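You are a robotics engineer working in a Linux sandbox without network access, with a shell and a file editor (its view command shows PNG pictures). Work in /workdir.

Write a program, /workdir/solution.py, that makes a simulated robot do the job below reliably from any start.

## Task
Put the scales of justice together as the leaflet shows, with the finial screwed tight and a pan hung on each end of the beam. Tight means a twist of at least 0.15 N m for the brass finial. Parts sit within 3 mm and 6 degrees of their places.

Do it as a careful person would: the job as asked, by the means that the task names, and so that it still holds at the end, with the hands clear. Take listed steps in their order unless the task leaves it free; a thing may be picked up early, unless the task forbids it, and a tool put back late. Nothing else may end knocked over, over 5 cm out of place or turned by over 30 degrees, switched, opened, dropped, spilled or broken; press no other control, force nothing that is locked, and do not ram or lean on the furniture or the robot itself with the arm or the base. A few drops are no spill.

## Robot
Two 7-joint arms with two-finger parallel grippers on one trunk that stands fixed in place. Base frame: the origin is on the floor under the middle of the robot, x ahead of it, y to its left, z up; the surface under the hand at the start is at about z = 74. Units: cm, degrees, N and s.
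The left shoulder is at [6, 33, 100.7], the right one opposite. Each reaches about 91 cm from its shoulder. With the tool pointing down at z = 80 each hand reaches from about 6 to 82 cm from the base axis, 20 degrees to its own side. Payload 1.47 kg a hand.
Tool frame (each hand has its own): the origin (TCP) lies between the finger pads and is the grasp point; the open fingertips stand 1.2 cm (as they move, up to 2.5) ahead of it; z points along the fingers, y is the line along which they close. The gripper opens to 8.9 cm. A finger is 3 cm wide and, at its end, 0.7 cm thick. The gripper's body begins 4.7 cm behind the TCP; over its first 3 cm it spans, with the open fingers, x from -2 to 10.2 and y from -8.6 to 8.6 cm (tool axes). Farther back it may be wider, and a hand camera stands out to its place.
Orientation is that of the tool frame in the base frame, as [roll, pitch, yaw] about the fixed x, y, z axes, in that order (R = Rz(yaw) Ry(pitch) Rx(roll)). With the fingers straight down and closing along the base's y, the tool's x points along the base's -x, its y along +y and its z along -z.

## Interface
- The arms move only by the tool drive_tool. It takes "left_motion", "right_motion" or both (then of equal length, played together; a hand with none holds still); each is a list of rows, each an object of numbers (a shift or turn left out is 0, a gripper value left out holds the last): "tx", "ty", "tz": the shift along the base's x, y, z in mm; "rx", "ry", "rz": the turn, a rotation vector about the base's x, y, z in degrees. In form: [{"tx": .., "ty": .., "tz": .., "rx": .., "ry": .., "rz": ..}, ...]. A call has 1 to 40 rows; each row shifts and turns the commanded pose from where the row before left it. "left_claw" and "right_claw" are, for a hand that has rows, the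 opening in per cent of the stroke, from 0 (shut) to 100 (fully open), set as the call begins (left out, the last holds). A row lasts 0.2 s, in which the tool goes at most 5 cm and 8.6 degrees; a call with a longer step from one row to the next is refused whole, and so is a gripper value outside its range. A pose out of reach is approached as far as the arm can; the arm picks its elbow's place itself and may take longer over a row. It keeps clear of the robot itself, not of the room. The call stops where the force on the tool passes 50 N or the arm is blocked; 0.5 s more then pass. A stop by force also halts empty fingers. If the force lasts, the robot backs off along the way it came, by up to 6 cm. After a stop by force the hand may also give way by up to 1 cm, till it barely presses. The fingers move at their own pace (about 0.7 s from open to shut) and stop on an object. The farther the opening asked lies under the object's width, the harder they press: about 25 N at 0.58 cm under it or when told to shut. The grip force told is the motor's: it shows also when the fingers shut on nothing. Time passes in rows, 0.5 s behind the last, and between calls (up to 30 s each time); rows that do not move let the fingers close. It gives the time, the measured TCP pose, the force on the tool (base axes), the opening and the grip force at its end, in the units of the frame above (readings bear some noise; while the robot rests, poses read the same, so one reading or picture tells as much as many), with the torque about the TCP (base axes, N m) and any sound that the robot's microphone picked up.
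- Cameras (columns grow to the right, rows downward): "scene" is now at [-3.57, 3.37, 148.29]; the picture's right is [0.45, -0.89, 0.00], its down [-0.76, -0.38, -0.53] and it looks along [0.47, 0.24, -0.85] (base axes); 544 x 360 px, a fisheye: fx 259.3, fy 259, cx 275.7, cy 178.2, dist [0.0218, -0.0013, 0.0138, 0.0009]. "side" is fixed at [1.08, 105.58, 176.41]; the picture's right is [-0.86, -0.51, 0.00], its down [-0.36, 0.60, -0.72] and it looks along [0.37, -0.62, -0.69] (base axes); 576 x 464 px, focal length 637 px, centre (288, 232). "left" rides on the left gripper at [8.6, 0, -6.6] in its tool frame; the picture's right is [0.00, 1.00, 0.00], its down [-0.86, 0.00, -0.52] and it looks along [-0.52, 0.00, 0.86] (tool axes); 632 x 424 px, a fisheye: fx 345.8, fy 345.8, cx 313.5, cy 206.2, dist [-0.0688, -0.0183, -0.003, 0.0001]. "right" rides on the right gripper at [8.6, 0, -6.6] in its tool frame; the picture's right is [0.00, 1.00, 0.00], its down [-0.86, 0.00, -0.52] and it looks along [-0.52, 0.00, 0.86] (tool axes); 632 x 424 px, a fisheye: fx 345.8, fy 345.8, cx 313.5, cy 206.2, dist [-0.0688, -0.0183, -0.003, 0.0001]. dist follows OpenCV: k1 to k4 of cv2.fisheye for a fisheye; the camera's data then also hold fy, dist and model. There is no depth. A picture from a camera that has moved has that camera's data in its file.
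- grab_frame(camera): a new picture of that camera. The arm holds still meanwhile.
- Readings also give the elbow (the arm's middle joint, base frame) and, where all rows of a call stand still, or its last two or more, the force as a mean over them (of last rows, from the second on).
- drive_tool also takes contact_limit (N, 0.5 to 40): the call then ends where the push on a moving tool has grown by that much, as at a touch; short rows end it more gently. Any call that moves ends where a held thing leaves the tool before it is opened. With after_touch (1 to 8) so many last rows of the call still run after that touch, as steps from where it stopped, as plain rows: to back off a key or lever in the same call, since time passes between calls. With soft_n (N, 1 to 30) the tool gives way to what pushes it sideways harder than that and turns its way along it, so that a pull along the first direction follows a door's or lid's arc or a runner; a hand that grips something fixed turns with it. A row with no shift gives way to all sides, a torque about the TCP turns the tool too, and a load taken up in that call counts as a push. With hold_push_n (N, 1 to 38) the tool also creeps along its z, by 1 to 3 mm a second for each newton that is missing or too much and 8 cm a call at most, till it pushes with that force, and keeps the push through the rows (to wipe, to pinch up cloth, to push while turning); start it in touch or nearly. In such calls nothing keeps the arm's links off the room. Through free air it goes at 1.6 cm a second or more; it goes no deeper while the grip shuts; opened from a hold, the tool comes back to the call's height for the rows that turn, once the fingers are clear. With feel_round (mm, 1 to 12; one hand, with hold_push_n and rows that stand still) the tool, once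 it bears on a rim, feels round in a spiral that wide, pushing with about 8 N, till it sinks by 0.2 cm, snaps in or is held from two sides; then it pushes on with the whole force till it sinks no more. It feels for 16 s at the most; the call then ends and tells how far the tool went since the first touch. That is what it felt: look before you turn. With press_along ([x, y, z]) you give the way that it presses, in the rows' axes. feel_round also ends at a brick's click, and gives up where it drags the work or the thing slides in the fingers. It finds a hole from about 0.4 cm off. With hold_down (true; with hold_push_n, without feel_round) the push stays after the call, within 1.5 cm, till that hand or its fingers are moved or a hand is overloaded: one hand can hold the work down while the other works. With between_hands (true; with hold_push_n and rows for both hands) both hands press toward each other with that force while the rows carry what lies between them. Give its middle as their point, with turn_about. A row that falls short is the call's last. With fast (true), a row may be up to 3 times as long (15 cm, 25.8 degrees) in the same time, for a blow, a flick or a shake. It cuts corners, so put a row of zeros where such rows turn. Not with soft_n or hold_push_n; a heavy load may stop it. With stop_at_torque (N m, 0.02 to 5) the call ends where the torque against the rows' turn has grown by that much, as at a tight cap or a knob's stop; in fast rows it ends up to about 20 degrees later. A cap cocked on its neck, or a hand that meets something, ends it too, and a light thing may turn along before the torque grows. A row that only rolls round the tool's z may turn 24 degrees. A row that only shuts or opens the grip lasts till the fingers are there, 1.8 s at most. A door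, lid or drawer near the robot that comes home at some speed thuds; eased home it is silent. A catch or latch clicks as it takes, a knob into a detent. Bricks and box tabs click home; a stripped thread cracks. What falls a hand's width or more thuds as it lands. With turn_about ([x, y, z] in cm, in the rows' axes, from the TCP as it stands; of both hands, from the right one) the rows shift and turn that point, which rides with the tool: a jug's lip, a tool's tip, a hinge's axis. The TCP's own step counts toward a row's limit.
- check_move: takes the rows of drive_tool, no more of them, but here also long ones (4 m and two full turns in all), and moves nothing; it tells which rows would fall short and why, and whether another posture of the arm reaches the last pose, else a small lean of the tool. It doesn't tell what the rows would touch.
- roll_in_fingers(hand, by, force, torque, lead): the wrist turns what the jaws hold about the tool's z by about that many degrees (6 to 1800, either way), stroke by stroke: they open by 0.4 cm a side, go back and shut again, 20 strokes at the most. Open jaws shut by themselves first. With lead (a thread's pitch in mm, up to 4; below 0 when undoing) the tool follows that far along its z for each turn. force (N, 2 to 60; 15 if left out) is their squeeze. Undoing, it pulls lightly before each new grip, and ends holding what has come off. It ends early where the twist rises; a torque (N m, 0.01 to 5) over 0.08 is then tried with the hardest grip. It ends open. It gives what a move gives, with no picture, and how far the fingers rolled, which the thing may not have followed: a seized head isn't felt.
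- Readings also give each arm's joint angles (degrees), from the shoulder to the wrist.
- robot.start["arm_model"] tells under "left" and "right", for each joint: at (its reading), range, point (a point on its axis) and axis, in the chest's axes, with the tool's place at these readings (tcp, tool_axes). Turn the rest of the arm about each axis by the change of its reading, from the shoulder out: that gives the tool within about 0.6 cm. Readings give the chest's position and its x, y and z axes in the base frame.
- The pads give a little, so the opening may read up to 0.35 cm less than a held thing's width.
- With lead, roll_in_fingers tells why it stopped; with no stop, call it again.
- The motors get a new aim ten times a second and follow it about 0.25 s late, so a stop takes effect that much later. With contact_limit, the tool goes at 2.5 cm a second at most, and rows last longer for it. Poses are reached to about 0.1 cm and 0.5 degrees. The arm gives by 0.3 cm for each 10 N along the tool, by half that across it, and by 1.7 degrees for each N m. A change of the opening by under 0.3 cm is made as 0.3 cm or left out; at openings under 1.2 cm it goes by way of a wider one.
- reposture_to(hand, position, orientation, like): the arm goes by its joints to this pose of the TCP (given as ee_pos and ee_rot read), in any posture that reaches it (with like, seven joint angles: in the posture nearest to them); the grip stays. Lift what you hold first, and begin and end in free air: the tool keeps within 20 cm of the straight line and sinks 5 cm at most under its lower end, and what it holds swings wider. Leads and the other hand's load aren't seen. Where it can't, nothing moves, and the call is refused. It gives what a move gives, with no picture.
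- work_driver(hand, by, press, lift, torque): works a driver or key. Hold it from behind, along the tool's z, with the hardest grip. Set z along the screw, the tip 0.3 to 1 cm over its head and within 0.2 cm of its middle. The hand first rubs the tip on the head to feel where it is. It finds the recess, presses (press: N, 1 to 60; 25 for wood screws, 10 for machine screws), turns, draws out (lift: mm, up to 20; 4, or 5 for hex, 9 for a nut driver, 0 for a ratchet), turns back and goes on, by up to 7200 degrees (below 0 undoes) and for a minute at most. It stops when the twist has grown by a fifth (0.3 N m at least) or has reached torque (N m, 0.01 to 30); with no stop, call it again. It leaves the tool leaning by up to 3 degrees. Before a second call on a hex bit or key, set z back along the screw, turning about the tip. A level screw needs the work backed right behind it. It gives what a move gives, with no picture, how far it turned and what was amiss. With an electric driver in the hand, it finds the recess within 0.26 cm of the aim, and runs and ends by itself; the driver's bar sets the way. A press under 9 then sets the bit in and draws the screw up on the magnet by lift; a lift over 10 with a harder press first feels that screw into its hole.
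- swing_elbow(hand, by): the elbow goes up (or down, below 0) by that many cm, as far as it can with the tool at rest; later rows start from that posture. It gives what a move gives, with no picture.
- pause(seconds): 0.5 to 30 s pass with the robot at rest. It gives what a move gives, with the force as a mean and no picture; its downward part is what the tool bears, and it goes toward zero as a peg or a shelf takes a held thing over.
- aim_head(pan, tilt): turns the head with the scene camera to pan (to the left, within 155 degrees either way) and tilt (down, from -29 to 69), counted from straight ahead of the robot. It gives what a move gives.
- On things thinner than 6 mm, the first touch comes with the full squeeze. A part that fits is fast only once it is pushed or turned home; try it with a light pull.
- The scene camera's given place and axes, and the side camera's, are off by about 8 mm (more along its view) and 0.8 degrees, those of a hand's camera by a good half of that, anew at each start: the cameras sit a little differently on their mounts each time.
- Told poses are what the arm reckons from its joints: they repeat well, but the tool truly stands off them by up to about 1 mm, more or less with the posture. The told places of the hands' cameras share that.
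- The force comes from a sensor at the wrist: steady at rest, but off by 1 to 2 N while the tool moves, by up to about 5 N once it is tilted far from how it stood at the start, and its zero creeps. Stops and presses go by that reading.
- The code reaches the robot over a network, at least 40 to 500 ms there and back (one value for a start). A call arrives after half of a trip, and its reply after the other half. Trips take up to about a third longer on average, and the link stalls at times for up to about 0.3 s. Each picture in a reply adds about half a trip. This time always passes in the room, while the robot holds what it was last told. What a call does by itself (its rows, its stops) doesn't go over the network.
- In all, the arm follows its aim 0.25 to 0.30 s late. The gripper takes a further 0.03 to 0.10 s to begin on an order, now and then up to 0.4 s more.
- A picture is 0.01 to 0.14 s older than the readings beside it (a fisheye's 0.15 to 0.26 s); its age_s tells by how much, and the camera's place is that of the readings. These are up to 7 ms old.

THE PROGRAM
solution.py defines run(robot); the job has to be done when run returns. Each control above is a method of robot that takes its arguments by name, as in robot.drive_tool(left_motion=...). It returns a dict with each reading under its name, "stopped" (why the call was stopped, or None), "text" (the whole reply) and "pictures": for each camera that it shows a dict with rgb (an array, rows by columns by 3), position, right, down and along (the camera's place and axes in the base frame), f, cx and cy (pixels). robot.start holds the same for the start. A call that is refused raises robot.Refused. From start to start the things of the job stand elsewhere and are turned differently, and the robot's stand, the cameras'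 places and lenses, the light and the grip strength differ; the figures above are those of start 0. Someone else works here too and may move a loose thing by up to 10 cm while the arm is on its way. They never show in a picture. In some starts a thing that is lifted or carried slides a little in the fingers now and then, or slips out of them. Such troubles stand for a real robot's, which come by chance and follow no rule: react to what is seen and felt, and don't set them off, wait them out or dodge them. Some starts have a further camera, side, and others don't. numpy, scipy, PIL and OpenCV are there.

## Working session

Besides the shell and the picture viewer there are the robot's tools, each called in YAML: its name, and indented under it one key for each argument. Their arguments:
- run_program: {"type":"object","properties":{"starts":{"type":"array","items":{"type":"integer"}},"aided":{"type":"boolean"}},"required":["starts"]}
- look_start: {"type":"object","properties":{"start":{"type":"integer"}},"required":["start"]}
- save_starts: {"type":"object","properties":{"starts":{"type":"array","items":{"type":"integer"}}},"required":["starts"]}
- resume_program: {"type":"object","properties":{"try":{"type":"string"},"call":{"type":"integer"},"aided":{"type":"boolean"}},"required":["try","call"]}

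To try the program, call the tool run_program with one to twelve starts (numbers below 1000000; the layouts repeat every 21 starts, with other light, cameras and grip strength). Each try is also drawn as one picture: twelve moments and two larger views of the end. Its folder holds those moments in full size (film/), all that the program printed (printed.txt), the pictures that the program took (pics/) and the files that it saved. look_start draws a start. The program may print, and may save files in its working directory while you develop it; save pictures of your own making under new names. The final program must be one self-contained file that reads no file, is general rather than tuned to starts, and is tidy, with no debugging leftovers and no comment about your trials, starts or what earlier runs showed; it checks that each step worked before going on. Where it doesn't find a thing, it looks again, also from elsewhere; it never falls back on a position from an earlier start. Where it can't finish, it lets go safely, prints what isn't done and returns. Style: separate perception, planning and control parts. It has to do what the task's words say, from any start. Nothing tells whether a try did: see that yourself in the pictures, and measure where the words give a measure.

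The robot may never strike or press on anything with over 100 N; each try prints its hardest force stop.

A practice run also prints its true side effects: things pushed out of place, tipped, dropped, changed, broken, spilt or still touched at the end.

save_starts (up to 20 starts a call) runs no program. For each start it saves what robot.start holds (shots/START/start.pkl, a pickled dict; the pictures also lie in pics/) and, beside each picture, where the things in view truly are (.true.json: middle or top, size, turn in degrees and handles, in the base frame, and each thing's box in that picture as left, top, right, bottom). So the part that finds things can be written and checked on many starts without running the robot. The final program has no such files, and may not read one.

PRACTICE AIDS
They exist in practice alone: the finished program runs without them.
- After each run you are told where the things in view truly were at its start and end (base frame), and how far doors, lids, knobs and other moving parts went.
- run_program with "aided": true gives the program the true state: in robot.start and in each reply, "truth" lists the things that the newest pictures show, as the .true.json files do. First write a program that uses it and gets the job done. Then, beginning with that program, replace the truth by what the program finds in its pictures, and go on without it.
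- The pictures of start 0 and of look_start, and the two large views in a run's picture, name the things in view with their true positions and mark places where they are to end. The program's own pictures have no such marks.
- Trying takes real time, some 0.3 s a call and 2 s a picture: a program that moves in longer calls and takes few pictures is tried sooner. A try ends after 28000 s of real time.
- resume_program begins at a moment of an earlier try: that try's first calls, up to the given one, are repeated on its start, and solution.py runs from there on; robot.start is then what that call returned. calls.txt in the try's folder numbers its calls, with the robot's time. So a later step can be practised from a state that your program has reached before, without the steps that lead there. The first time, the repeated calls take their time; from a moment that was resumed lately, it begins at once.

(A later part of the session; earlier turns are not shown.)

```bash
cd /workdir; cat src/g_planner.py src/h_control.py
```

```text
# ---------------------------------------------------------------------------
# Planning: clearances, routes and the choice of grasps
# ---------------------------------------------------------------------------

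HOVER = 8.0              # how far the open hand stands back for a look before it takes a part
PLAY = 1.4               # how much wider than a part the fingers open
HANDLING = 4.0           # the cost of one more pick and place, against the costs of awkward grasps
SHUN = 2.5               # the cost of a pose that has led to trouble
LINK_RADIUS = 5.5
BULGES = ((-7, 0), (0, 10), (0, -10), (-15, 0), (-10, 15), (-10, -15), (8, 0), (-24, 0))   # the detours of a route

# Zones of the table, as x and y spans, in which parts are set down; both hands reach the middle.
MIDDLE = ((42, 62), (-16, 20))
SIDES = [((46, 66), (28, 48)), ((46, 66), (-32, -16)), ((46, 66), (12, 44)), ((46, 66), (-28, 0))]

# A beam that is held by its faces cannot be set down flat; let go like this, it tips onto its underside.
TIPPED = [shift(z=0.6) @ resting("beam", turn(X, roll)) for roll in (48, -48)]

Site = namedtuple("Site", "pose way rest")               # way: the offsets through which a part comes in, if lifted
Move = namedtuple("Move", "cost hand grasp tool site")   # tool: where the hand takes the part


def table_site(T, rest=None):
    """A place on the table, with the pose in which a part that is left there comes to rest. Seats have none."""
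    return Site(T, [2.5 * Z], T if rest is None else rest)


def seats(plinth, kind):
    """The free seats for a kind of part. Each way ends just over the first touch."""
    if kind != "pan":
        height = {"column": STEP_TOP, "beam": STEP_TOP + COLUMN_HEIGHT, "finial": THREAD_TOP}[kind]
        return [Site(plinth.pose @ shift(z=height), [(STUD_TOP - height + gap) * Z for gap in (2.0, 0.45)], None)]
    beam = plinth.pose @ dict(plinth.mounted)["beam"]
    hung = [plinth.pose @ offset for other, offset in plinth.mounted if other == "pan"]
    ends = beam @ turn(Z, np.array([0, 180])) @ shift(PIN_SPAN, 0, BEAM_HEIGHT - BOSS_BOTTOM)
    ways = [np.array([start, (2.3, 0, 2.6), (0, 0, 2.6), (0, 0, 2.0)])
            for start in ((6.3, 0, 2.6), (2.3, 5.9, 2.6), (2.3, -5.9, 2.6))]
    return [Site(end, list(way @ end[:3, :3].T), None)
            for end in ends if all(apart(end, pan)[0] > PIN_SPAN for pan in hung) for way in ways]


def stages(plinth):
    """Each kind that is yet to be mounted, with the scales as they will stand by then."""
    for kind in PARTS[1 + len(plinth.mounted):]:
        yield kind, plinth
        plinth = plinth.moved(np.eye(4))
        plinth.mounted.append((kind, inv(plinth.pose) @ seats(plinth, kind)[0].pose))


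def nearest_hold(kind, sites, grasp, tool):
    """The site, and the tool pose that holds a part there, which lie nearest to a tool pose."""
    holds = [(site, hold) for site in sites for hold in site.pose @ symmetries(kind) @ grasp.tool]
    return min(holds, key=lambda pair: np.dot(apart(pair[1], tool), (1, 0.2)))


def hand_points(opening):
    """The hand's boxes, with room to spare round all but the fingers' ends, and their corners."""
    boxes = np.vstack([hand_boxes(opening), [CAMERA_BOX]])
    boxes[4:] += (-0.5, 0.5)
    return boxes, np.array([(x, y, z) for xs, ys, zs in boxes for x in xs for y in ys for z in zs])


class Space:
    """The room that the table and some things leave free."""

    def __init__(self, things, table):
        self.things, self.table = things, table
        self.cloud = np.vstack([thing.cloud for thing in things] + [[(0, 0, -1e3)]])
        self.tree = cKDTree(self.cloud)

    def plus(self, thing):
        return Space(self.things + [thing], self.table)

    def top(self, kinds):
        return max([thing.cloud[:, 2].max() for thing in self.things if thing.kind in kinds] + [self.table])

    def free_spots(self, zones):
        """The roomiest spot in each of these zones of the table, all well apart."""
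        chosen = []
        for (x0, x1), (y0, y1) in zones:
            spots = np.array([(x, y, self.table) for x in range(x0, x1 + 1, 4) for y in range(y0, y1 + 1, 4)], float)
            room = cKDTree(self.cloud[:-1, :2]).query(spots[:, :2])[0]
            merit = np.minimum(room, 18) - 0.1 * np.linalg.norm(spots - spots.mean(0), axis=1)
            for other in chosen:
                merit -= 100 * (np.linalg.norm(spots - other, axis=1) < 12)
            chosen.append(spots[merit.argmax()])
        return chosen

    def distance(self, points):
        return np.minimum(self.tree.query(points, distance_upper_bound=10)[0], 10)

    def hand_gap(self, tools, opening):
        """How far the hand stays from the things (3 cm at most); negative where it meets the table."""
        boxes, corners = hand_points(opening)
        gaps = np.where(apply(tools, corners)[..., 2].min(1) > self.table + 0.07, 3.0, -1.0)
        bounds = np.stack([corners.min(0), corners.max(0)], -1)[None]
        for chunk in np.array_split(np.flatnonzero(gaps > 0), 1 + len(tools) // 100):
            if len(chunk):
                near = self.cloud[cKDTree(tools[chunk, :3, 3]).query(self.cloud)[0] < 30]
                local = apply(inv(tools[chunk]), near)
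                index = np.nonzero(box_distance(local, bounds) < 3)
                np.minimum.at(gaps, chunk[index[0]], box_distance(local[index], boxes))
        return gaps

    def link_gap(self, arm, joints):
        """How far the forearm and the wrist stay from the things and the table."""
        points = arm.forward(joints)[1]
        spine = np.concatenate([np.linspace(points[:, 3], points[:, 4], 8), points[None, :, 6]])
        return np.minimum(self.distance(spine), spine[..., 2] - self.table).min(0) - LINK_RADIUS

    def admits(self, kind, site, gap):
        """Whether a part keeps this far from the things at a site and on its way there."""
        places = pose(p=np.array(site.way + [np.zeros(3)])) @ site.pose
        return self.load_gap(places, SHAPES[kind].cloud).min() > gap

    def load_gap(self, tools, load):
        return self.distance(apply(tools, load)).min(1) if len(load) else np.full(len(tools), 10.0)


class Planner:
    def __init__(self, start):
        self.arms = {hand: Arm(start, hand) for hand in HANDS}
        self.shunned = []        # (hand, tool pose, cost) for what has led to trouble in the present step

    def shun(self, hand, tools):
        """The extra cost of tool poses within about 4 cm or 25 degrees of those that led to trouble."""
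        return sum(np.where(np.linalg.norm((tools - tool) * (7, 7, 7, 1), axis=(1, 2)) < 4, cost, 0)
                   for other, tool, cost in self.shunned if other == hand)

    def burden(self, hand, tools, openings, space):
        """How awkward each tool pose is; infinite if it is out of reach or not clear."""
        gaps, cost = np.zeros(len(tools)), np.full(len(tools), np.inf)
        near = self.arms[hand].stretch(tools) < LONGEST_STRETCH + 0.5
        for opening in np.unique(openings[near]):
            gaps[near & (openings == opening)] = space.hand_gap(tools[near & (openings == opening)], opening)
        clear = gaps > 0.07
        if clear.any():
            joints, awkward = self.arms[hand].postures(tools[clear])
            awkward[space.link_gap(self.arms[hand], joints) < 1] = np.inf
            cost[clear] = awkward + np.maximum(1 - gaps[clear], 0)
        return cost

    def rate(self, hand, kind, grasps, site, space):
        """The cost of each grasp at a site, and the tool pose of its best look-alike.

        The hand has to be clear on its way in, and should have room overhead on its way out."""
        alike = site.pose @ symmetries(kind)[:, None] @ np.array([grasp.tool for grasp in grasps])
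        tools, widths = alike.reshape(-1, 4, 4), np.tile([grasp.width for grasp in grasps], len(alike))
        tilt = 180 - lean(tools)
        at_seat = np.where(tilt < 65, (tilt / 25) ** 2 + 8 * np.maximum(-tools[:, 2, 0], 0), np.inf)
        cost = self.shun(hand, tools) + (at_seat if site.rest is None else np.zeros(len(tools)))
        stations = [(tools, widths)] + [(tools @ shift(z=-back), widths + PLAY) for back in (0, HOVER / 2, HOVER)]
        stations += [(shift(*offset) @ tools, widths) for offset in site.way]
        worst = np.where(np.isfinite(cost), 0, np.inf)
        for poses, openings in stations:
            alive = np.isfinite(worst)
            if alive.any():
                worst[alive] = np.maximum(worst[alive], self.burden(hand, poses[alive], openings[alive], space))
        leaning = np.isfinite(worst) & (tilt > 20)
        if leaning.any():
            overhead = [space.hand_gap(shift(z=up) @ tools[leaning] @ shift(z=-HOVER), widths[leaning].max() + PLAY)
                        for up in (4, 8, 12)]
            worst[leaning] += 2 * HANDLING * (np.min(overhead, axis=0) < 1.5)
        cost = (cost + worst + 0.2 * (1 - tools[:, 0, 0])).reshape(alike.shape[:2])
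        return cost.min(0), alike[cost.argmin(0), np.arange(len(grasps))]

    def spare_sites(self, kind, zones, space):
        """Places in these zones of the table where a part can be set down and taken anew."""
        sites = []
        for spot in space.free_spots(zones):
            for attitude, yaws in RESTS[kind][:2 if kind in ROUND else 1]:
                for place in shift(*spot) @ turn(Z, np.arange(0, yaws[-1] + 1, 30)):
                    sites.append(table_site(place @ resting(kind, attitude)))
                    if kind == "beam":
                        sites += [table_site(place @ tipped, sites[-1].rest) for tipped in TIPPED]
        return [site for site in sites if space.admits(kind, site, 2.5)]

    def choose(self, thing, seats, space, holding=None):
        """The first move of the easiest way to bring a part to one of its seats, or None.

        With no seats given it is put aside. Holding is the hand and the grasp, if the part
        is in a hand already; with no way to a seat it is then put aside as well."""
        grasps = [grasp for grasp in grasps_at(thing.kind, thing.pose) if grasp.carries] + ([holding[1]] if holding else [])
        own = np.array([grasp.cost for grasp in grasps])

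        def rated(site):
            return np.array([self.rate(hand, thing.kind, grasps, site, space)[0] for hand in HANDS])

        first, tools = zip(*(self.rate(hand, thing.kind, grasps, table_site(thing.pose), space) for hand in HANDS))
        if holding:
            first = np.full(np.shape(first), np.inf)
            first[HANDS.index(holding[0]), -1] = 0
        if not np.isfinite(first).any():
            return None
        never = np.full(np.shape(first), np.inf)
        sites, arriving, leaving = [None] + seats, [never] + [rated(site) for site in seats], [first] + [never] * len(seats)
        for zones, enough in (([], 2 * HANDLING), ([MIDDLE, MIDDLE], 4 * HANDLING), (SIDES, np.inf)):
            for site in self.spare_sites(thing.kind, zones, space):
                sites.append(site)
                arriving.append(rated(site))
                leaving.append(arriving[-1] if site.rest is site.pose else rated(table_site(site.rest)))
            pairs = np.array(leaving)[:, None] + np.array(arriving) + own + HANDLING
            graph = pairs.min((2, 3))
            totals, before = dijkstra(np.where(np.isfinite(graph), graph, 0), indices=0, return_predecessors=True)
            totals[1 + len(seats):] += (1e3 if holding else np.inf) if seats else 0
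            step = 1 + np.r_[totals[1:], np.inf].argmin()
            total = np.r_[totals, np.inf][step]
            if total < enough:
                break
        if not np.isfinite(total):
            return None
        while before[step] != 0:
            step = before[step]
        h, g = np.unravel_index(pairs[0, step].argmin(), pairs.shape[2:])
        return Move(total, HANDS[h], grasps[g], tools[h][g], sites[step])

    def placing(self, hand, kind, grasp, sites, space):
        """The easiest of these sites for a part that is held so, with the tool's pose there, or None."""
        ratings = [self.rate(hand, kind, [grasp], site, space) for site in sites]
        options = [(costs[0], site, tools[0]) for site, (costs, tools) in zip(sites, ratings) if np.isfinite(costs[0])]
        return min(options, key=lambda option: option[0])[1:] if options else None

    def workable(self, plinth, space, limit):
        """Whether each step that is left can be done with no more than this cost."""
        if len(plinth.mounted) <= 3 and self.upright_hand(finial_grip(plinth.pose), space) is None:
            return False
        return all(self.easy(kind, seats(model, kind)[:3], space.plus(model), limit) for kind, model in stages(plinth))

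    def takeable(self, thing, space, limit=8):
        return self.easy(thing.kind, [table_site(thing.pose)], space, limit)

    def easy(self, kind, sites, space, limit):
        """Whether a part can be held at one of these sites with no more than this cost."""
        grasps = sorted((g for g in grasps_at(kind, sites[0].pose) if g.carries and g.cost < limit), key=lambda g: g.cost)
        batches = [grasps[first:first + 40] for first in range(0, len(grasps), 40)]
        return any((self.rate(hand, kind, batch, site, space)[0] + [g.cost for g in batch]).min() < limit
                   for batch in batches for site in sites for hand in HANDS)

    def upright_hand(self, point, space):
        """The hand and tool pose that can best roll the finial with the TCP at this point, or None."""
        tools = np.array([hand_down(point, azimuth) for azimuth in range(-180, 180, 15)])
        if space.hand_gap(tools, 2 * FINIAL_RADIUS + PLAY).min() < 0.07:
            return None
        costs = []
        for hand in HANDS:
            joints, cost = self.arms[hand].postures(np.vstack([tools, shift(z=3) @ tools]))
            costs.append(cost.reshape(2, -1).max(0) + np.abs(joints[:len(tools), 6]) / 180 + self.shun(hand, tools))
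        h, t = np.unravel_index(np.argmin(costs), np.shape(costs))
        return (HANDS[h], tools[t]) if np.isfinite(costs[h][t]) else None

    def drag(self, thing, space, suits):
        """The shortest slide of a thing over the table that makes it suit, as a Move, or None."""
        grasps = fitting(apply(inv(thing.pose), thing.cloud), grasps_at(thing.kind, thing.pose))
        moves = []
        for hand in HANDS if grasps else []:
            costs, tools = self.rate(hand, thing.kind, grasps, table_site(thing.pose), space)
            moves += [Move(cost + g.cost, hand, g, tool, None) for cost, g, tool in zip(costs, grasps, tools) if cost < np.inf]
        moves = sorted(moves, key=lambda move: move.cost)[:8]
        centre = shift(*thing.pose[:2, 3])
        slides = [(np.hypot(x, y) + abs(yaw) / 6, shift(x, y) @ centre @ turn(Z, yaw) @ inv(centre))
                  for x in range(-21, 7, 3) for y in range(-15, 16, 3) for yaw in (0, 25, -25, 50, -50)]
        for _, slide in sorted(slides, key=lambda pair: pair[0])[1:] if moves else []:
            site = Site(slide @ thing.pose, [], slide @ thing.pose)
            clear = next((move for move in moves if self.slides_freely(thing, move._replace(site=site), space)), None)
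            if clear and suits(thing.moved(slide)):
                return clear._replace(site=site)
        return None

    def slides_freely(self, thing, move, space):
        """Whether a drag keeps both the thing and the hand clear."""
        motions = np.vstack([[thing.pose], line(thing.pose, move.site.pose)]) @ inv(thing.pose)
        gaps = space.load_gap(motions, thing.cloud)
        if gaps.min() < min(1.5, gaps[0] - 0.15) or gaps[-1] < 1.5:
            return False
        tools = np.vstack([motions @ move.tool, [motions[-1] @ move.tool @ shift(z=-HOVER)]])
        return np.isfinite(self.burden(move.hand, tools, np.full(len(tools), move.grasp.width + PLAY), space)).all()

    def retreat(self, hand, tool):
        """The pose to which a hand draws back along its fingers, as far as the arm's reach lets it."""
        tools = tool @ pose(p=np.outer(np.linspace(HOVER, 3, 6), -Z))
        within = self.arms[hand].stretch(tools) < LONGEST_STRETCH + 0.3
        return tools[within.argmax() if within.any() else -1]

    def climb(self, hand, tool, height):
        """A path up by this height that draws in where the arm's reach ends, or None."""
        arm = self.arms[hand]
        inward = unit((arm.shoulder - tool[:3, 3]) * (1, 1, 0))
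        rises, pulls = np.linspace(0, height, 2 + int(height / 2))[1:], np.arange(0, 18, 1.5)
        tools = pose(p=rises[:, None, None] * Z + pulls[:, None] * inward) @ tool
        within = arm.stretch(tools) < LONGEST_STRETCH - 0.7 * (rises[:, None] > 2)
        if not within.any(1).all():
            return None
        return np.vstack([[tool], tools[np.arange(len(rises)), within.argmax(1)]])

    def ways_up(self, hand, tool, height):
        """Paths up by this height: at once, or after drawing back along the fingers."""
        for back in (0, 3, 6, 9):
            drawn = shift(z=0.1 * back) @ tool @ shift(z=-back)
            rest = self.climb(hand, drawn, max(height - (drawn - tool)[2, 3], 0.01))
            if rest is not None:
                yield np.vstack([[tool], line(tool, drawn), rest[1:]])

    def route(self, hand, joints, start, goal, opening, load, space):
        """A clear path for the tool: up, across and down. Load: the held part's points in the tool frame."""
        arm = self.arms[hand]
        outline = np.vstack([hand_points(opening)[1], load])

        def lowest(tools):
            return apply(tools, outline)[..., 2].min(-1)

        def gaps(tools):
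            return np.minimum(space.hand_gap(tools, opening), space.load_gap(tools, load))

        def clear(path):
            needed = np.min([np.linalg.norm((path[:, :3, 3] - end[:3, 3]) / (4, 4, 40), axis=1) + 0.7 * gap - 0.1
                             for end, gap in zip((start, goal), at_ends)], axis=0)
            return (gaps(path) >= np.minimum(needed, 2.0)).all()

        def passable(path):
            passed = arm.follow(path, joints) if clear(path) else None
            return passed is not None and space.link_gap(arm, passed).min() > 0.5

        at_ends = gaps(np.array([start, goal]))
        distance, angle = apart(start, goal)
        if distance < 6 and angle < 30 and passable(line(start, goal)):
            return line(start, goal)
        tall = ("column", "pan") if len(load) else ("column", "pan", "plinth", "finial")
        safe = max(space.top(tall) + 2.5, space.table + 6, min(lowest(goal), space.table + 22))
        for level in safe + np.array([0, 5, 10, -4, -8]):
            up, down = (next(filter(clear, self.ways_up(hand, end, level - lowest(end))), None) for end in (start, goal))
            risen = arm.follow(up, joints) if up is not None and down is not None else None
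            if risen is None:
                continue
            arrived = arm.postures(down[-1:])[0][0]
            count = int(max(apart(up[-1], down[-1])[0] / 1.2, np.abs(arrived - risen[-1]).max() / 4)) + 3
            shares = np.linspace(0, 1, count)
            swing = arm.forward(risen[-1] + shares[:, None] * (arrived - risen[-1]))[0]
            bumps = np.sin(np.pi * np.array([shares, shares ** 2.5, (1 - shares) ** 2.5]))
            for detour in [(0, 0, 0)] + [np.outer(bump, (*bulge, 0)) for bulge in BULGES for bump in bumps]:
                across = pose(p=detour) @ swing
                across[:, 2, 3] += np.maximum(level - lowest(across), 0)
                path = np.vstack([up[1:], across[1:-1], down[::-1]])
                if passable(path):
                    return path
        return None


# ---------------------------------------------------------------------------
# Control: moving the hands and reading them
# ---------------------------------------------------------------------------

ROW_TURN = 7.5           # degrees
MOST_ROWS = 40


def rows_along(path, step):
    """Rows that follow a path with a gentle start and end, none longer than step."""
    effort = [max(distance / step, angle / ROW_TURN, 1e-6) for distance, angle in map(apart, path, path[1:])]
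    marks = np.r_[0, np.cumsum(effort)]
    if marks[-1] < 1:
        pace = np.ones(1)
    else:
        count = int(marks[-1]) + 3
        pace = np.minimum(np.minimum(np.arange(count), np.arange(count)[::-1]) + 1, 3)
    places = np.interp(np.cumsum(pace) / pace.sum() * marks[-1], marks, np.arange(len(path)))
    index = np.minimum(places.astype(int), len(path) - 2)
    stops = [path[0]] + [between(path[i], path[i + 1], share) for i, share in zip(index, places - index)]
    return [dict(zip(("tx", "ty", "tz", "rx", "ry", "rz"), np.r_[10 * (b - a)[:3, 3], rotation_vector(a, b)].tolist()))
            for a, b in zip(stops, stops[1:])]


class Hands:
    """The robot's two hands, with their latest readings."""

    def __init__(self, robot):
        self.robot, self.readings = robot, robot.start
        self.aims = {}           # the commanded poses, where known; the hands stick a little off them

    def call(self, control, **arguments):
        try:
            reply = getattr(self.robot, control)(**arguments)
        except self.robot.Refused as refusal:
            raise Trouble(f"{control} was refused: {refusal}") from refusal
        if "left_ee_pos" in reply:
            self.readings = reply
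        return reply

    def tool(self, hand):
        R = Rotation.from_euler("xyz", self.readings[hand + "_ee_rot"], degrees=True).as_matrix()
        return pose(R, self.readings[hand + "_ee_pos"])

    def joints(self, hand):
        return np.array(self.readings[hand + "_joint angles"])

    def opening(self, hand):
        return float(np.clip(self.readings[hand + "_grip_width"], 0, FULL_OPENING))

    def drive(self, hand, rows, **options):
        """Play rows; gives the reason if they were stopped."""
        for first in range(0, len(rows), MOST_ROWS):
            stopped = self.call("drive_tool", **{hand + "_motion": rows[first:first + MOST_ROWS]}, **options)["stopped"]
            if stopped:
                return stopped
        return None

    def follow(self, hand, path, step=3.5, **options):
        aim = self.aims.pop(hand, self.tool(hand))
        stopped = self.drive(hand, rows_along(np.vstack([[aim], path]), step), **options)
        distance, angle = apart(path[-1], self.tool(hand))
        if not stopped and distance < 0.3 and angle < 2:
            self.aims[hand] = between(path[-1], self.tool(hand), 0.25)
        return stopped

    def straight(self, hand, goal, step=2.0, **options):
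        return self.follow(hand, goal[None], step, **options)

    def reposture(self, hand, goal, joints):
        self.aims.pop(hand, None)
        self.call("reposture_to", hand=hand, position=goal[:3, 3].tolist(), like=joints.tolist(),
                  orientation=Rotation.from_matrix(goal[:3, :3]).as_euler("xyz", degrees=True).tolist())

    def open(self, hand, opening):
        self.drive(hand, [{}], **{hand + "_claw": float(min(100, 100 * opening / FULL_OPENING))})

    def feel(self, hand, width):
        """Press down lightly and feel round in a spiral, width mm wide, till the held part sinks."""
        self.aims.pop(hand, None)
        self.drive(hand, [{}], hold_push_n=4, feel_round=width, press_along=[0, 0, -1])

    def screw(self, hand, degrees, torque, lead):
        """Roll what lies between the fingers, clockwise if degrees is positive; tells whether the twist rose."""
        self.aims.pop(hand, None)
        reply = self.call("roll_in_fingers", hand=hand, by=degrees, force=15, torque=torque, lead=lead)
        return "twist" in (reply["stopped"] or "")

    def bears_twist(self, hand, torque):
        """Grip and turn clockwise by a few degrees; tells whether this torque was met."""
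        self.aims.pop(hand, None)
        self.open(hand, 0)
        return "torque" in (self.drive(hand, [{"rz": -0.3}] * 20, stop_at_torque=torque) or "")

    def pause(self, seconds):
        self.call("pause", seconds=seconds)

    def picture(self, hand):
        self.pause(0.5)
        return self.call("grab_frame", camera=hand)["pictures"][hand]
```

```bash
cd /workdir; cat src/a_geometry.py src/b_shapes.py src/f_grasps.py
```

```text
"""Put the scales of justice together: column, beam, finial and two pans.

Perception fits known shapes to the hand cameras' pictures, planning chooses
grasps and clear paths for both arms, and control carries them out and checks
each step by touch and by sight.  Lengths are in cm; poses are 4 x 4 matrices.
"""

from collections import Counter, namedtuple

import cv2
import numpy as np
from scipy.ndimage import map_coordinates, uniform_filter
from scipy.sparse.csgraph import dijkstra
from scipy.spatial import cKDTree
from scipy.spatial.transform import Rotation

HANDS = ("left", "right")


class Trouble(Exception):
    """A step did not go as planned."""


class Surprise(Trouble):
    """A thing is no longer where it was."""


class Blocked(Trouble):
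    """No way leads to a pose."""


# ---------------------------------------------------------------------------
# Geometry
# ---------------------------------------------------------------------------

X, Y, Z = np.eye(3)


def unit(v):
    v = np.asarray(v, float)
    return v / (np.linalg.norm(v, axis=-1, keepdims=True) + 1e-12)


def pose(R=np.eye(3), p=(0, 0, 0)):
    T = np.zeros(np.broadcast_shapes(np.shape(R)[:-2], np.shape(p)[:-1]) + (4, 4))
    T[..., :3, :3], T[..., :3, 3], T[..., 3, 3] = R, p, 1
    return T


def shift(x=0.0, y=0.0, z=0.0):
    return pose(p=(x, y, z))


def turn(axis, degrees):
    return pose(Rotation.from_rotvec(np.multiply.outer(np.radians(degrees), unit(axis))).as_matrix())


def inv(T):
    return np.linalg.inv(T)


def apply(T, points):
    """Points under one pose, or a list of points under each of many poses."""
    moved = np.asarray(points, float) @ np.swapaxes(T[..., :3, :3], -1, -2)
    return moved + (T[:3, 3] if T.ndim == 2 else T[..., None, :3, 3])


def twist(v):
    """The pose for a shift (cm) and a rotation vector (rad)."""
    return pose(Rotation.from_rotvec(v[..., 3:]).as_matrix(), v[..., :3])


def rotation_vector(start, end):
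    """The turn from one pose to another about the base's axes, in degrees."""
    return Rotation.from_matrix(end[:3, :3] @ start[:3, :3].T).as_rotvec(degrees=True)


def apart(a, b):
    """The distance (cm) and the angle (degrees) between two poses."""
    return np.linalg.norm(a[:3, 3] - b[:3, 3]), np.linalg.norm(rotation_vector(a, b))


def between(a, b, shares):
    """Poses on the straight way from a to b."""
    turns = Rotation.from_rotvec(np.multiply.outer(shares, rotation_vector(a, b)), degrees=True).as_matrix()
    return pose(turns @ a[:3, :3], a[:3, 3] + np.multiply.outer(shares, b[:3, 3] - a[:3, 3]))


def line(a, b, step=1.5):
    """Closely spaced poses from a to b, without a itself."""
    distance, angle = apart(a, b)
    return between(a, b, np.linspace(0, 1, 2 + int(max(distance / step, angle / 6)))[1:])


def lean(T):
    """The angle between a pose's z axis and the vertical, in degrees."""
    return np.degrees(np.arccos(np.clip(T[..., 2, 2], -1, 1)))


def heading(T):
    return np.degrees(np.arctan2(T[1, 0], T[0, 0]))


def hand_down(position, azimuth=0.0, tilt=0.0):
    """A tool pointing down, its camera towards the azimuth, its fingers tilted that way."""
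    return shift(*position) @ turn(Z, azimuth) @ turn(Y, -tilt) @ turn(X, 180)


# ---------------------------------------------------------------------------
# Shapes of the parts (each has its origin in the middle of its underside)
# ---------------------------------------------------------------------------

STEP_TOP = 3.0           # upper step of the plinth
ROD_TOP = 14.85          # shoulder between the flat rod and its threaded stud
FINIAL_SEAT = 14.95      # where the finial is tight on the beam
THREAD_TOP = 15.45       # where the finial comes to rest before it is screwed
STUD_TOP = 16.4
COLUMN_HEIGHT = 11.0
BEAM_HEIGHT = 0.95
PIN_SPAN = 8.5           # from the middle of the beam to a pin
PIN_TOP = 2.5
BOSS_BOTTOM, BOSS_TOP = 7.5, 8.6
FINIAL_DRUM = 1.7
FINIAL_RADIUS = 1.225
FINIAL_HEIGHT = 3.84


def circle(count):
    angle = np.arange(count) * 2 * np.pi / max(count, 1)
    return np.c_[np.cos(angle), np.sin(angle), np.zeros(count)]


def segment(a, b, count):
    """Sample points on a straight edge and its direction at each."""
    a, b = np.array(a, float), np.array(b, float)
    steps = (np.arange(count)[:, None] + 1) / (count + 1)
    return a + steps * (b - a), np.tile(unit(b - a), (count, 1))


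def joined(edges):
    return np.vstack([points for points, _ in edges]), np.vstack([directions for _, directions in edges])


def rectangle(length, width):
    return np.array([(-1, -1), (1, -1), (1, 1), (-1, 1)]) * (length / 2, width / 2)


class Prism:
    """A convex prism along a frame's z; samples are per long, short and upright edge."""

    def __init__(self, outline, low, high, samples=(0, 0, 0), frame=np.eye(4)):
        outline = np.array(outline, float)
        following = np.roll(outline, -1, axis=0)
        side = unit(following - outline)
        normals = np.c_[side[:, 1], -side[:, 0], np.zeros(len(side))]
        self.normals = np.vstack([normals, Z, -Z]) @ frame[:3, :3].T
        self.offsets = np.r_[(normals[:, :2] * outline).sum(1), high, -low] + self.normals @ frame[:3, 3]
        self.corners = apply(frame, [(*p, z) for z in (low, high) for p in outline])
        edges = []
        for i, (a, b) in enumerate(zip(outline, following)):
            edges += [segment((*a, z), (*b, z), samples[i % 2]) for z in (low, high)]
            edges.append(segment((*a, low), (*a, high), samples[2]))
        points, directions = joined(edges)
        self.edges = apply(frame, points), directions @ frame[:3, :3].T

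    def contour(self, eye):
        return self.edges


class Cone:
    """A cone frustum; samples are per side line, rims per end circle."""

    def __init__(self, a, b, radius_a, radius_b, samples=0, rims=(0, 0)):
        self.a, self.b = np.array(a, float), np.array(b, float)
        self.radii, self.samples = (radius_a, radius_b), samples
        w = unit(self.b - self.a)
        u = unit(np.cross(w, X if abs(w[0]) < 0.9 else Y))
        self.axes = np.array([u, np.cross(w, u), w])
        self.slope = (radius_b - radius_a) / np.linalg.norm(self.b - self.a)
        spokes = circle(16) @ self.axes
        normals = unit(spokes - self.slope * w)
        self.normals = np.vstack([normals, w, -w])
        self.offsets = np.r_[(normals * (self.a + 0.98 * radius_a * spokes)).sum(1), w @ self.b, -w @ self.a]
        self.corners = np.vstack([self.a + radius_a * spokes, self.b + radius_b * spokes])
        rings = [circle(count) @ self.axes for count in rims]
        self.rims = (np.vstack([self.a + radius_a * rings[0], self.b + radius_b * rings[1]]),
                     np.cross(w, np.vstack(rings)))

    def contour(self, eye):
        x, y, h = self.axes @ (eye - self.a)
        cosine = (self.radii[0] + self.slope * h) / (np.hypot(x, y) + 1e-9)
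        edges = [self.rims]
        if abs(cosine) < 0.95:
            for angle in np.arctan2(y, x) + np.array([1, -1]) * np.arccos(cosine):
                spoke = np.cos(angle) * self.axes[0] + np.sin(angle) * self.axes[1]
                edges.append(segment(self.a + self.radii[0] * spoke, self.b + self.radii[1] * spoke, self.samples))
        return joined(edges)


def drum(low, high, radius_low, radius_high, samples=0, rims=(0, 0), x=0.0):
    return Cone((x, 0, low), (x, 0, high), radius_low, radius_high, samples, rims)


def round_hole(radius, z, count):
    return radius * circle(count) + z * Z, np.cross(Z, circle(count))


def slot_hole(length, width, z):
    corners = rectangle(length, width)
    return joined([segment((*corners[i], z), (*corners[(i + 1) % 4], z), (8, 4)[i % 2]) for i in range(4)])


def surface(solid, spacing):
    """Points spread over the sides and both ends of a solid."""
    def spread(a, b):
        return np.linspace(a, b, 2 + int(np.linalg.norm(b - a, axis=-1).max() / spacing))

    rings = [spread(ring, np.roll(ring, -1, axis=0)) for ring in solid.corners.reshape(2, -1, 3)]
    count = min(len(ring) for ring in rings)
    low, high = (np.linspace(ring[0], ring[-1], count).reshape(-1, 3) for ring in rings)
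    sheets = [spread(low, high)] + [spread(ring, ring * 0 + ring.mean(0)) for ring in (low, high)]
    return np.vstack([sheet.reshape(-1, 3) for sheet in sheets])


class Shape:
    """A union of convex solids, with the outlines of the holes in them."""

    def __init__(self, solids, holes=(), spacing=None):
        self.solids, self.holes = solids, list(holes)
        self.corners = np.vstack([solid.corners for solid in solids])
        self.splits = np.cumsum([len(solid.corners) for solid in solids])[:-1]
        self.middle = (self.corners.min(0) + self.corners.max(0)) / 2
        if spacing:
            points = np.vstack([self.corners] + [surface(solid, spacing) for solid in solids])
            self.cloud = points[np.unique(np.round(points / spacing), axis=0, return_index=True)[1]]

    def contour(self, eye):
        return joined([solid.contour(eye) for solid in self.solids] + self.holes)

    def hides(self, eye, points):
        """Which points the shape covers, seen from the eye."""
        hidden = np.zeros(len(points), bool)
        for solid in self.solids:
            rate = (points - eye) @ solid.normals.T
            rate[np.abs(rate) < 1e-9] = 1e-9
            crossing = (solid.offsets - 0.01 - solid.normals @ eye) / rate
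            enter = np.where(rate < 0, crossing, 0).max(1)
            leave = np.where(rate > 0, crossing, 1).min(1)
            hidden |= enter < np.minimum(leave, 1)
        return hidden


def beam_half(side):
    x = side * PIN_SPAN
    arm = side * np.array([(1.45, -0.65), (8.3, -0.38), (8.3, 0.38), (1.45, 0.65)])
    return [Prism(arm, 0.04, BEAM_HEIGHT - 0.04, (20, 0, 0)),
            drum(0.04, BEAM_HEIGHT - 0.04, 0.61, 0.61, 2, (20, 20), x),
            drum(BEAM_HEIGHT - 0.04, 2.1, 0.2, 0.2, 5, x=x),
            drum(2.1, PIN_TOP, 0.2, 0.08, 1, (0, 4), x)]


LEAFLET_WIDTH, LEAFLET_DEPTH, LEAFLET_HEIGHT = 42.2, 15.0, 26.5

SHAPES = {
    "plinth": Shape([Prism(rectangle(13.57, 8.93), 0, 1.95, (36, 24, 4)),
                     Prism(rectangle(8.94, 5.94), 1.95, STEP_TOP - 0.03, (24, 16, 1)),
                     Prism(rectangle(1.0, 0.49), STEP_TOP - 0.03, ROD_TOP, (4, 2, 36)),
                     drum(ROD_TOP, STUD_TOP, 0.225, 0.225, 6, (0, 10))], spacing=0.7),
    "column": Shape([drum(0, 0.53, 1.97, 1.97, 1, (48, 48)),
                     drum(0.53, 1.2, 1.97, 1.27, 2),
                     drum(1.2, 8.9, 1.275, 1.275, 24),
                     drum(8.9, 9.5, 1.15, 1.15, 1),
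                     drum(9.5, 10.43, 1.15, 1.645, 2),
                     drum(10.43, COLUMN_HEIGHT, 1.645, 1.645, 2, (48, 48))],
                    [round_hole(0.57, COLUMN_HEIGHT, 20), round_hole(0.57, 0, 20)], spacing=0.6),
    "beam": Shape([Prism(rectangle(2.92, 1.95), 0.02, BEAM_HEIGHT - 0.02, (10, 7, 2))] + beam_half(1) + beam_half(-1),
                  [slot_hole(1.02, 0.52, BEAM_HEIGHT - 0.02), slot_hole(1.02, 0.52, 0.02)], spacing=0.45),
    "finial": Shape([drum(0, FINIAL_DRUM, FINIAL_RADIUS, FINIAL_RADIUS, 10, (40, 40)),
                     drum(FINIAL_DRUM, 2.05, FINIAL_RADIUS, 0.55, 2),
                     drum(2.05, 2.74, 0.55, 0.9, 3),
                     drum(2.74, 3.4, 0.9, 0.51, 3, (30, 0)),
                     drum(3.4, FINIAL_HEIGHT, 0.51, 0.05, 2)],
                    [round_hole(0.26, 0, 10)], spacing=0.5),
    "pan": Shape([drum(0, 0.84, 2.4, 3.4, 0, (0, 80)),
                  drum(BOSS_BOTTOM, BOSS_TOP, 1.09, 1.09, 4, (36, 36))]
                 + [Cone((0, side * 3.23, 0.84), (0, side * 1.09, 7.9), 0.118, 0.118, 20) for side in (1, -1)],
                 [round_hole(0.29, BOSS_TOP, 14)], spacing=0.5),
    # The leaflet leans on a stand behind its lower edge, which lies along y.
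    "leaflet": Shape([Prism([(0, 0), (LEAFLET_DEPTH + 4, 0), (LEAFLET_DEPTH + 0.5, LEAFLET_HEIGHT),
                             (LEAFLET_DEPTH, LEAFLET_HEIGHT)], -LEAFLET_WIDTH / 2, LEAFLET_WIDTH / 2,
                            frame=turn(X, 90))], spacing=2.5),
}
ROUND = ("column", "finial")


def symmetries(kind):
    """The turns about its own axis that leave a part as it is."""
    return turn(Z, np.arange(0, 360, 15 if kind in ROUND else 180))


def resting(kind, attitude):
    """The pose of a part that lies in this attitude on the plane z = 0, its middle over the origin."""
    shape = SHAPES[kind]
    return shift(*-apply(attitude, shape.middle)[:2], -apply(attitude, shape.corners)[:, 2].min()) @ attitude


# How each part can rest on the table, with the headings that look different.
RESTS = {
    "plinth": [(np.eye(4), range(0, 180, 10))],
    "column": [(np.eye(4), [0]), (turn(Y, 91.8), range(0, 360, 12)), (turn(Y, 180), [0])],
    "beam": [(np.eye(4), range(0, 180, 5)), (turn(X, 90), range(0, 360, 6)), (turn(X, 121), range(0, 360, 6))],
    "finial": [(turn(Y, 90), range(0, 360, 15)), (np.eye(4), [0])],
    "pan": [(np.eye(4), range(0, 180, 10))]
    + [(turn(Y, 106.6) @ turn(Z, roll), range(0, 360, 15)) for roll in (0, 45, 90, 135)],
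}

FINGER_HALF_WIDTH = 1.55
FULL_OPENING = 8.9
CAMERA_BOX = ((3.0, 10.5), (-2.3, 2.3), (-11.5, -5.2))


def fingertip(opening):
    """How far the fingertips stand ahead of the TCP; they swing on links."""
    return -2.97 + np.sqrt(5.47 ** 2 - (opening - 1.9) ** 2 / 4)


def hand_boxes(opening):
    """The hand in its tool frame as x, y and z spans; the first four boxes are the fingers' ends."""
    tip, gap = fingertip(opening), opening / 2
    wide = (-FINGER_HALF_WIDTH, FINGER_HALF_WIDTH)
    fingers = [(wide, (gap, gap + 0.65), (tip - 3.9, tip)),
               ((-0.85, 0.85), (gap + 0.6, gap + 1.35), (tip - 3.9, tip - 0.6)),
               (wide, (gap, gap + 2.2), (-4.7, tip - 3.8)),
               ((-0.8, 0.8), (gap + 2, 5.6 + 0.36 * opening), (-8.0, tip - 4.8))]
    body = [((-3.0, 3.3), (-5.3, 5.3), (-8.0, -4.7)),
            ((-3.8, 3.8), (-5.3, 5.3), (-16.0, -8.0)),
            ((-5.9, -3.0), (-1.9, 1.9), (-12.2, -7.7)),
            ((-4.5, 4.5), (-4.5, 4.5), (-26.0, -16.0))]
    return np.sort([(x, side * np.array(y), z) for x, y, z in fingers for side in (1, -1)] + body)


def hand_shape(opening, margin):
    return Shape([Prism([(x0, y0), (x1, y0), (x1, y1), (x0, y1)], z0, z1)
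                  for (x0, x1), (y0, y1), (z0, z1) in hand_boxes(opening) + (-margin, margin)])


# ---------------------------------------------------------------------------
# Planning: the ways to hold each part
# ---------------------------------------------------------------------------

Grasp = namedtuple("Grasp", "tool width cost carries")   # tool: its pose in the part's frame


def pinch(width, tip, tilt, cost, frame=np.eye(4), carries=True):
    """A grasp along the frame's y, either way round.

    The hand leans from the frame's z towards its x, with the middle of the
    fingertips at tip (x, z). A grasp that does not carry only serves to drag."""
    tool = frame @ shift(tip[0], 0, tip[1]) @ turn(Y, tilt) @ turn(X, 180) @ shift(z=-fingertip(width))
    return [Grasp(tool @ turn(Z, spin), width, cost, carries) for spin in (0, 180)]


def sine_cosine(degrees):
    return np.array([np.sin(np.radians(degrees)), np.cos(np.radians(degrees))])


def plinth_grasps():
    """By the rod, else by the stud or the finial once the rod is covered."""
    for tilt in (0, 20, 40, 55):
        sine, cosine = sine_cosine(tilt)
        for azimuth, width in ((0, 0.5), (90, 1.0)):
            yield from pinch(width, (-sine, 12.5 - cosine), tilt, tilt / 60 + 1 - width, turn(Z, azimuth), False)
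        for azimuth in range(0, 180, 30):
            for width, cost in ((0.45, 3), (2 * FINIAL_RADIUS, 6)):
                tip = (-FINGER_HALF_WIDTH * cosine * (tilt > 0), FINIAL_SEAT + 0.25 + FINGER_HALF_WIDTH * sine)
                yield from pinch(width, tip, tilt, tilt / 60 + cost, turn(Z, azimuth), False)


def column_grasps():
    for tilt in (0, 12, 25, 40):
        yield from pinch(3.2, (0, 10.7) - 1.7 * sine_cosine(tilt), tilt, tilt / 60)
    for tilt in (45, 60, 75, 90, 110, 130):
        for bite in (1.2, 0.6):
            yield from pinch(2.55, (0, 6.0) - bite * sine_cosine(tilt), tilt, 2.2 - bite)


def beam_grasps():
    for tilt in (0, 15, 30, 45):
        tip = (-min(1.1, tilt / 23), 0.2 + FINGER_HALF_WIDTH * sine_cosine(tilt)[0])
        yield from pinch(1.95, tip, tilt, (tilt / 25) ** 2)
    for side in (90, -90):
        for bite in (0.55, 0.1):
            yield from pinch(BEAM_HEIGHT, (3.6, -bite), 0, 2 - bite, shift(z=BEAM_HEIGHT / 2) @ turn(X, side))
    for side in (90, -90, 121, -121):
        for tilt, bite in ((0, 0.75), (20, 0.3), (-20, 0.3)):
            yield from pinch(1.15, (3.6, -bite), tilt, 2 - bite, shift(z=BEAM_HEIGHT / 2) @ turn(X, side), False)
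    for azimuth in (45, 65, 90, 115, 135, 225, 245, 270, 295, 315):
        for tilt in (20, 30, 40):
            yield from pinch(0.4, (0, 1.15 + tilt / 110), tilt, tilt / 20, shift(PIN_SPAN) @ turn(Z, azimuth), False)


def finial_grasps():
    width = 2 * FINIAL_RADIUS
    for tilt in (0, 15):
        yield from pinch(width, (0, 0.4 + tilt / 50), tilt, tilt / 30)
    for tilt, floors in ((30, [-0.3, 0.15]), (45, [-0.3, 0.15]), (60, [-0.3, 0.15]), (75, [0.15]), (90, [-0.6]),
                         (110, [-0.3]), (130, [0.4])):
        for floor in floors:
            sine, cosine = FINGER_HALF_WIDTH * np.abs(sine_cosine(tilt))
            overlap = FINIAL_DRUM - floor - min(sine, 0.9) * (tilt < 70)
            yield from pinch(width, (0.2 - FINIAL_RADIUS + cosine, floor + sine), tilt, max(0.0, 1.5 - overlap))
    for aside in (0, 0.8):
        yield from pinch(FINIAL_HEIGHT, (aside, -0.35), 0, 2.5, shift(z=FINIAL_HEIGHT / 2) @ turn(X, 90))


def pan_grasps():
    for azimuth in range(0, 180, 15):
        for tilt in (0, 12, 25, 40):
            for low in (BOSS_BOTTOM + 0.2, BOSS_BOTTOM + 0.45):
                cost = tilt / 50 + abs(azimuth - 90) / 45 + 3 * (low - BOSS_BOTTOM - 0.2)
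                yield from pinch(2.2, (0, low), tilt, cost, turn(Z, azimuth))


def is_lying_pan(kind, T):
    return kind == "pan" and lean(T) > 45


def upper_side(T):
    """The turn about a lying part's own axis that points its x upward."""
    return turn(Z, np.degrees(np.arctan2(T[2, 1], T[2, 0])))


def lying_pan_grasps(T):
    """By the boss, from the side that is up, as deep as the fingers can go; across the dish for dragging.

    A pan can only be stood up if that leaves the hand's camera over the fingers."""
    for azimuth in (0, 18, -18, 32, -32):
        for tilt in (65, 85, 105, 125, 145):
            yield from pinch(6.75, (0, 0.8) - 0.7 * sine_cosine(tilt), tilt, 1, upper_side(T) @ turn(Z, azimuth), False)
    floor = apply(T, SHAPES["pan"].corners)[:, 2].min() + 0.11
    ends = [(side * FINGER_HALF_WIDTH, 0, fingertip(2.2)) for side in (1, -1)]
    for tilt in (50, 62, 74, 84, 92):
        sine, cosine = sine_cosine(tilt)
        for aside in (-1.0, -0.5, 0, 0.5, 0.85, 1.15, 1.45):
            for bite in np.arange(1.0, 0.15, -0.05):
                tip = (-aside * cosine - bite * sine, (BOSS_BOTTOM + BOSS_TOP) / 2 + aside * sine - bite * cosine)
                grasps = pinch(2.2, tip, tilt, 1.8 - 1.5 * bite, upper_side(T))
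                if apply(T @ grasps[0].tool, ends)[:, 2].min() > floor:
                    yield from (grasp._replace(carries=grasp.tool[2, 0] > 0) for grasp in grasps)
                    break


def finial_grip(plinth):
    """Where the TCP has to be to roll the finial by its drum, for this pose of the plinth."""
    return apply(plinth, (THREAD_TOP + 0.45 + fingertip(2 * FINIAL_RADIUS)) * Z)


def box_distance(points, boxes):
    """How far each point lies outside the nearest box, along the axis where that is most."""
    middles, halves = boxes.mean(-1), np.diff(boxes)[..., 0] / 2
    return np.min([(np.abs(points - middle) - half).max(-1) for middle, half in zip(middles, halves)], axis=0)


def fitting(cloud, grasps):
    """The grasps in which a part's points touch nothing of the hand but the pads."""
    return [g for g in grasps if box_distance(apply(inv(g.tool), cloud), hand_boxes(g.width + 0.3)).min() > 0.02]


GRASPS = {kind: fitting(SHAPES[kind].cloud, grasps) for kind, grasps in (
    ("plinth", plinth_grasps()), ("column", column_grasps()), ("beam", beam_grasps()),
    ("finial", finial_grasps()), ("pan", pan_grasps()))}


def grasps_at(kind, T):
    """The ways to hold a part that has this pose."""
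    return GRASPS[kind] + (fitting(SHAPES[kind].cloud, lying_pan_grasps(T)) if is_lying_pan(kind, T) else [])


def renewed(grasp, tool, thing):
    """A grasp that was planned with this tool pose, for the part as measured since: a lying pan may have rolled."""
    if not is_lying_pan(thing.kind, thing.pose):
        return grasp
    return grasp._replace(tool=upper_side(thing.pose) @ inv(upper_side(tool @ inv(grasp.tool))) @ grasp.tool)
```

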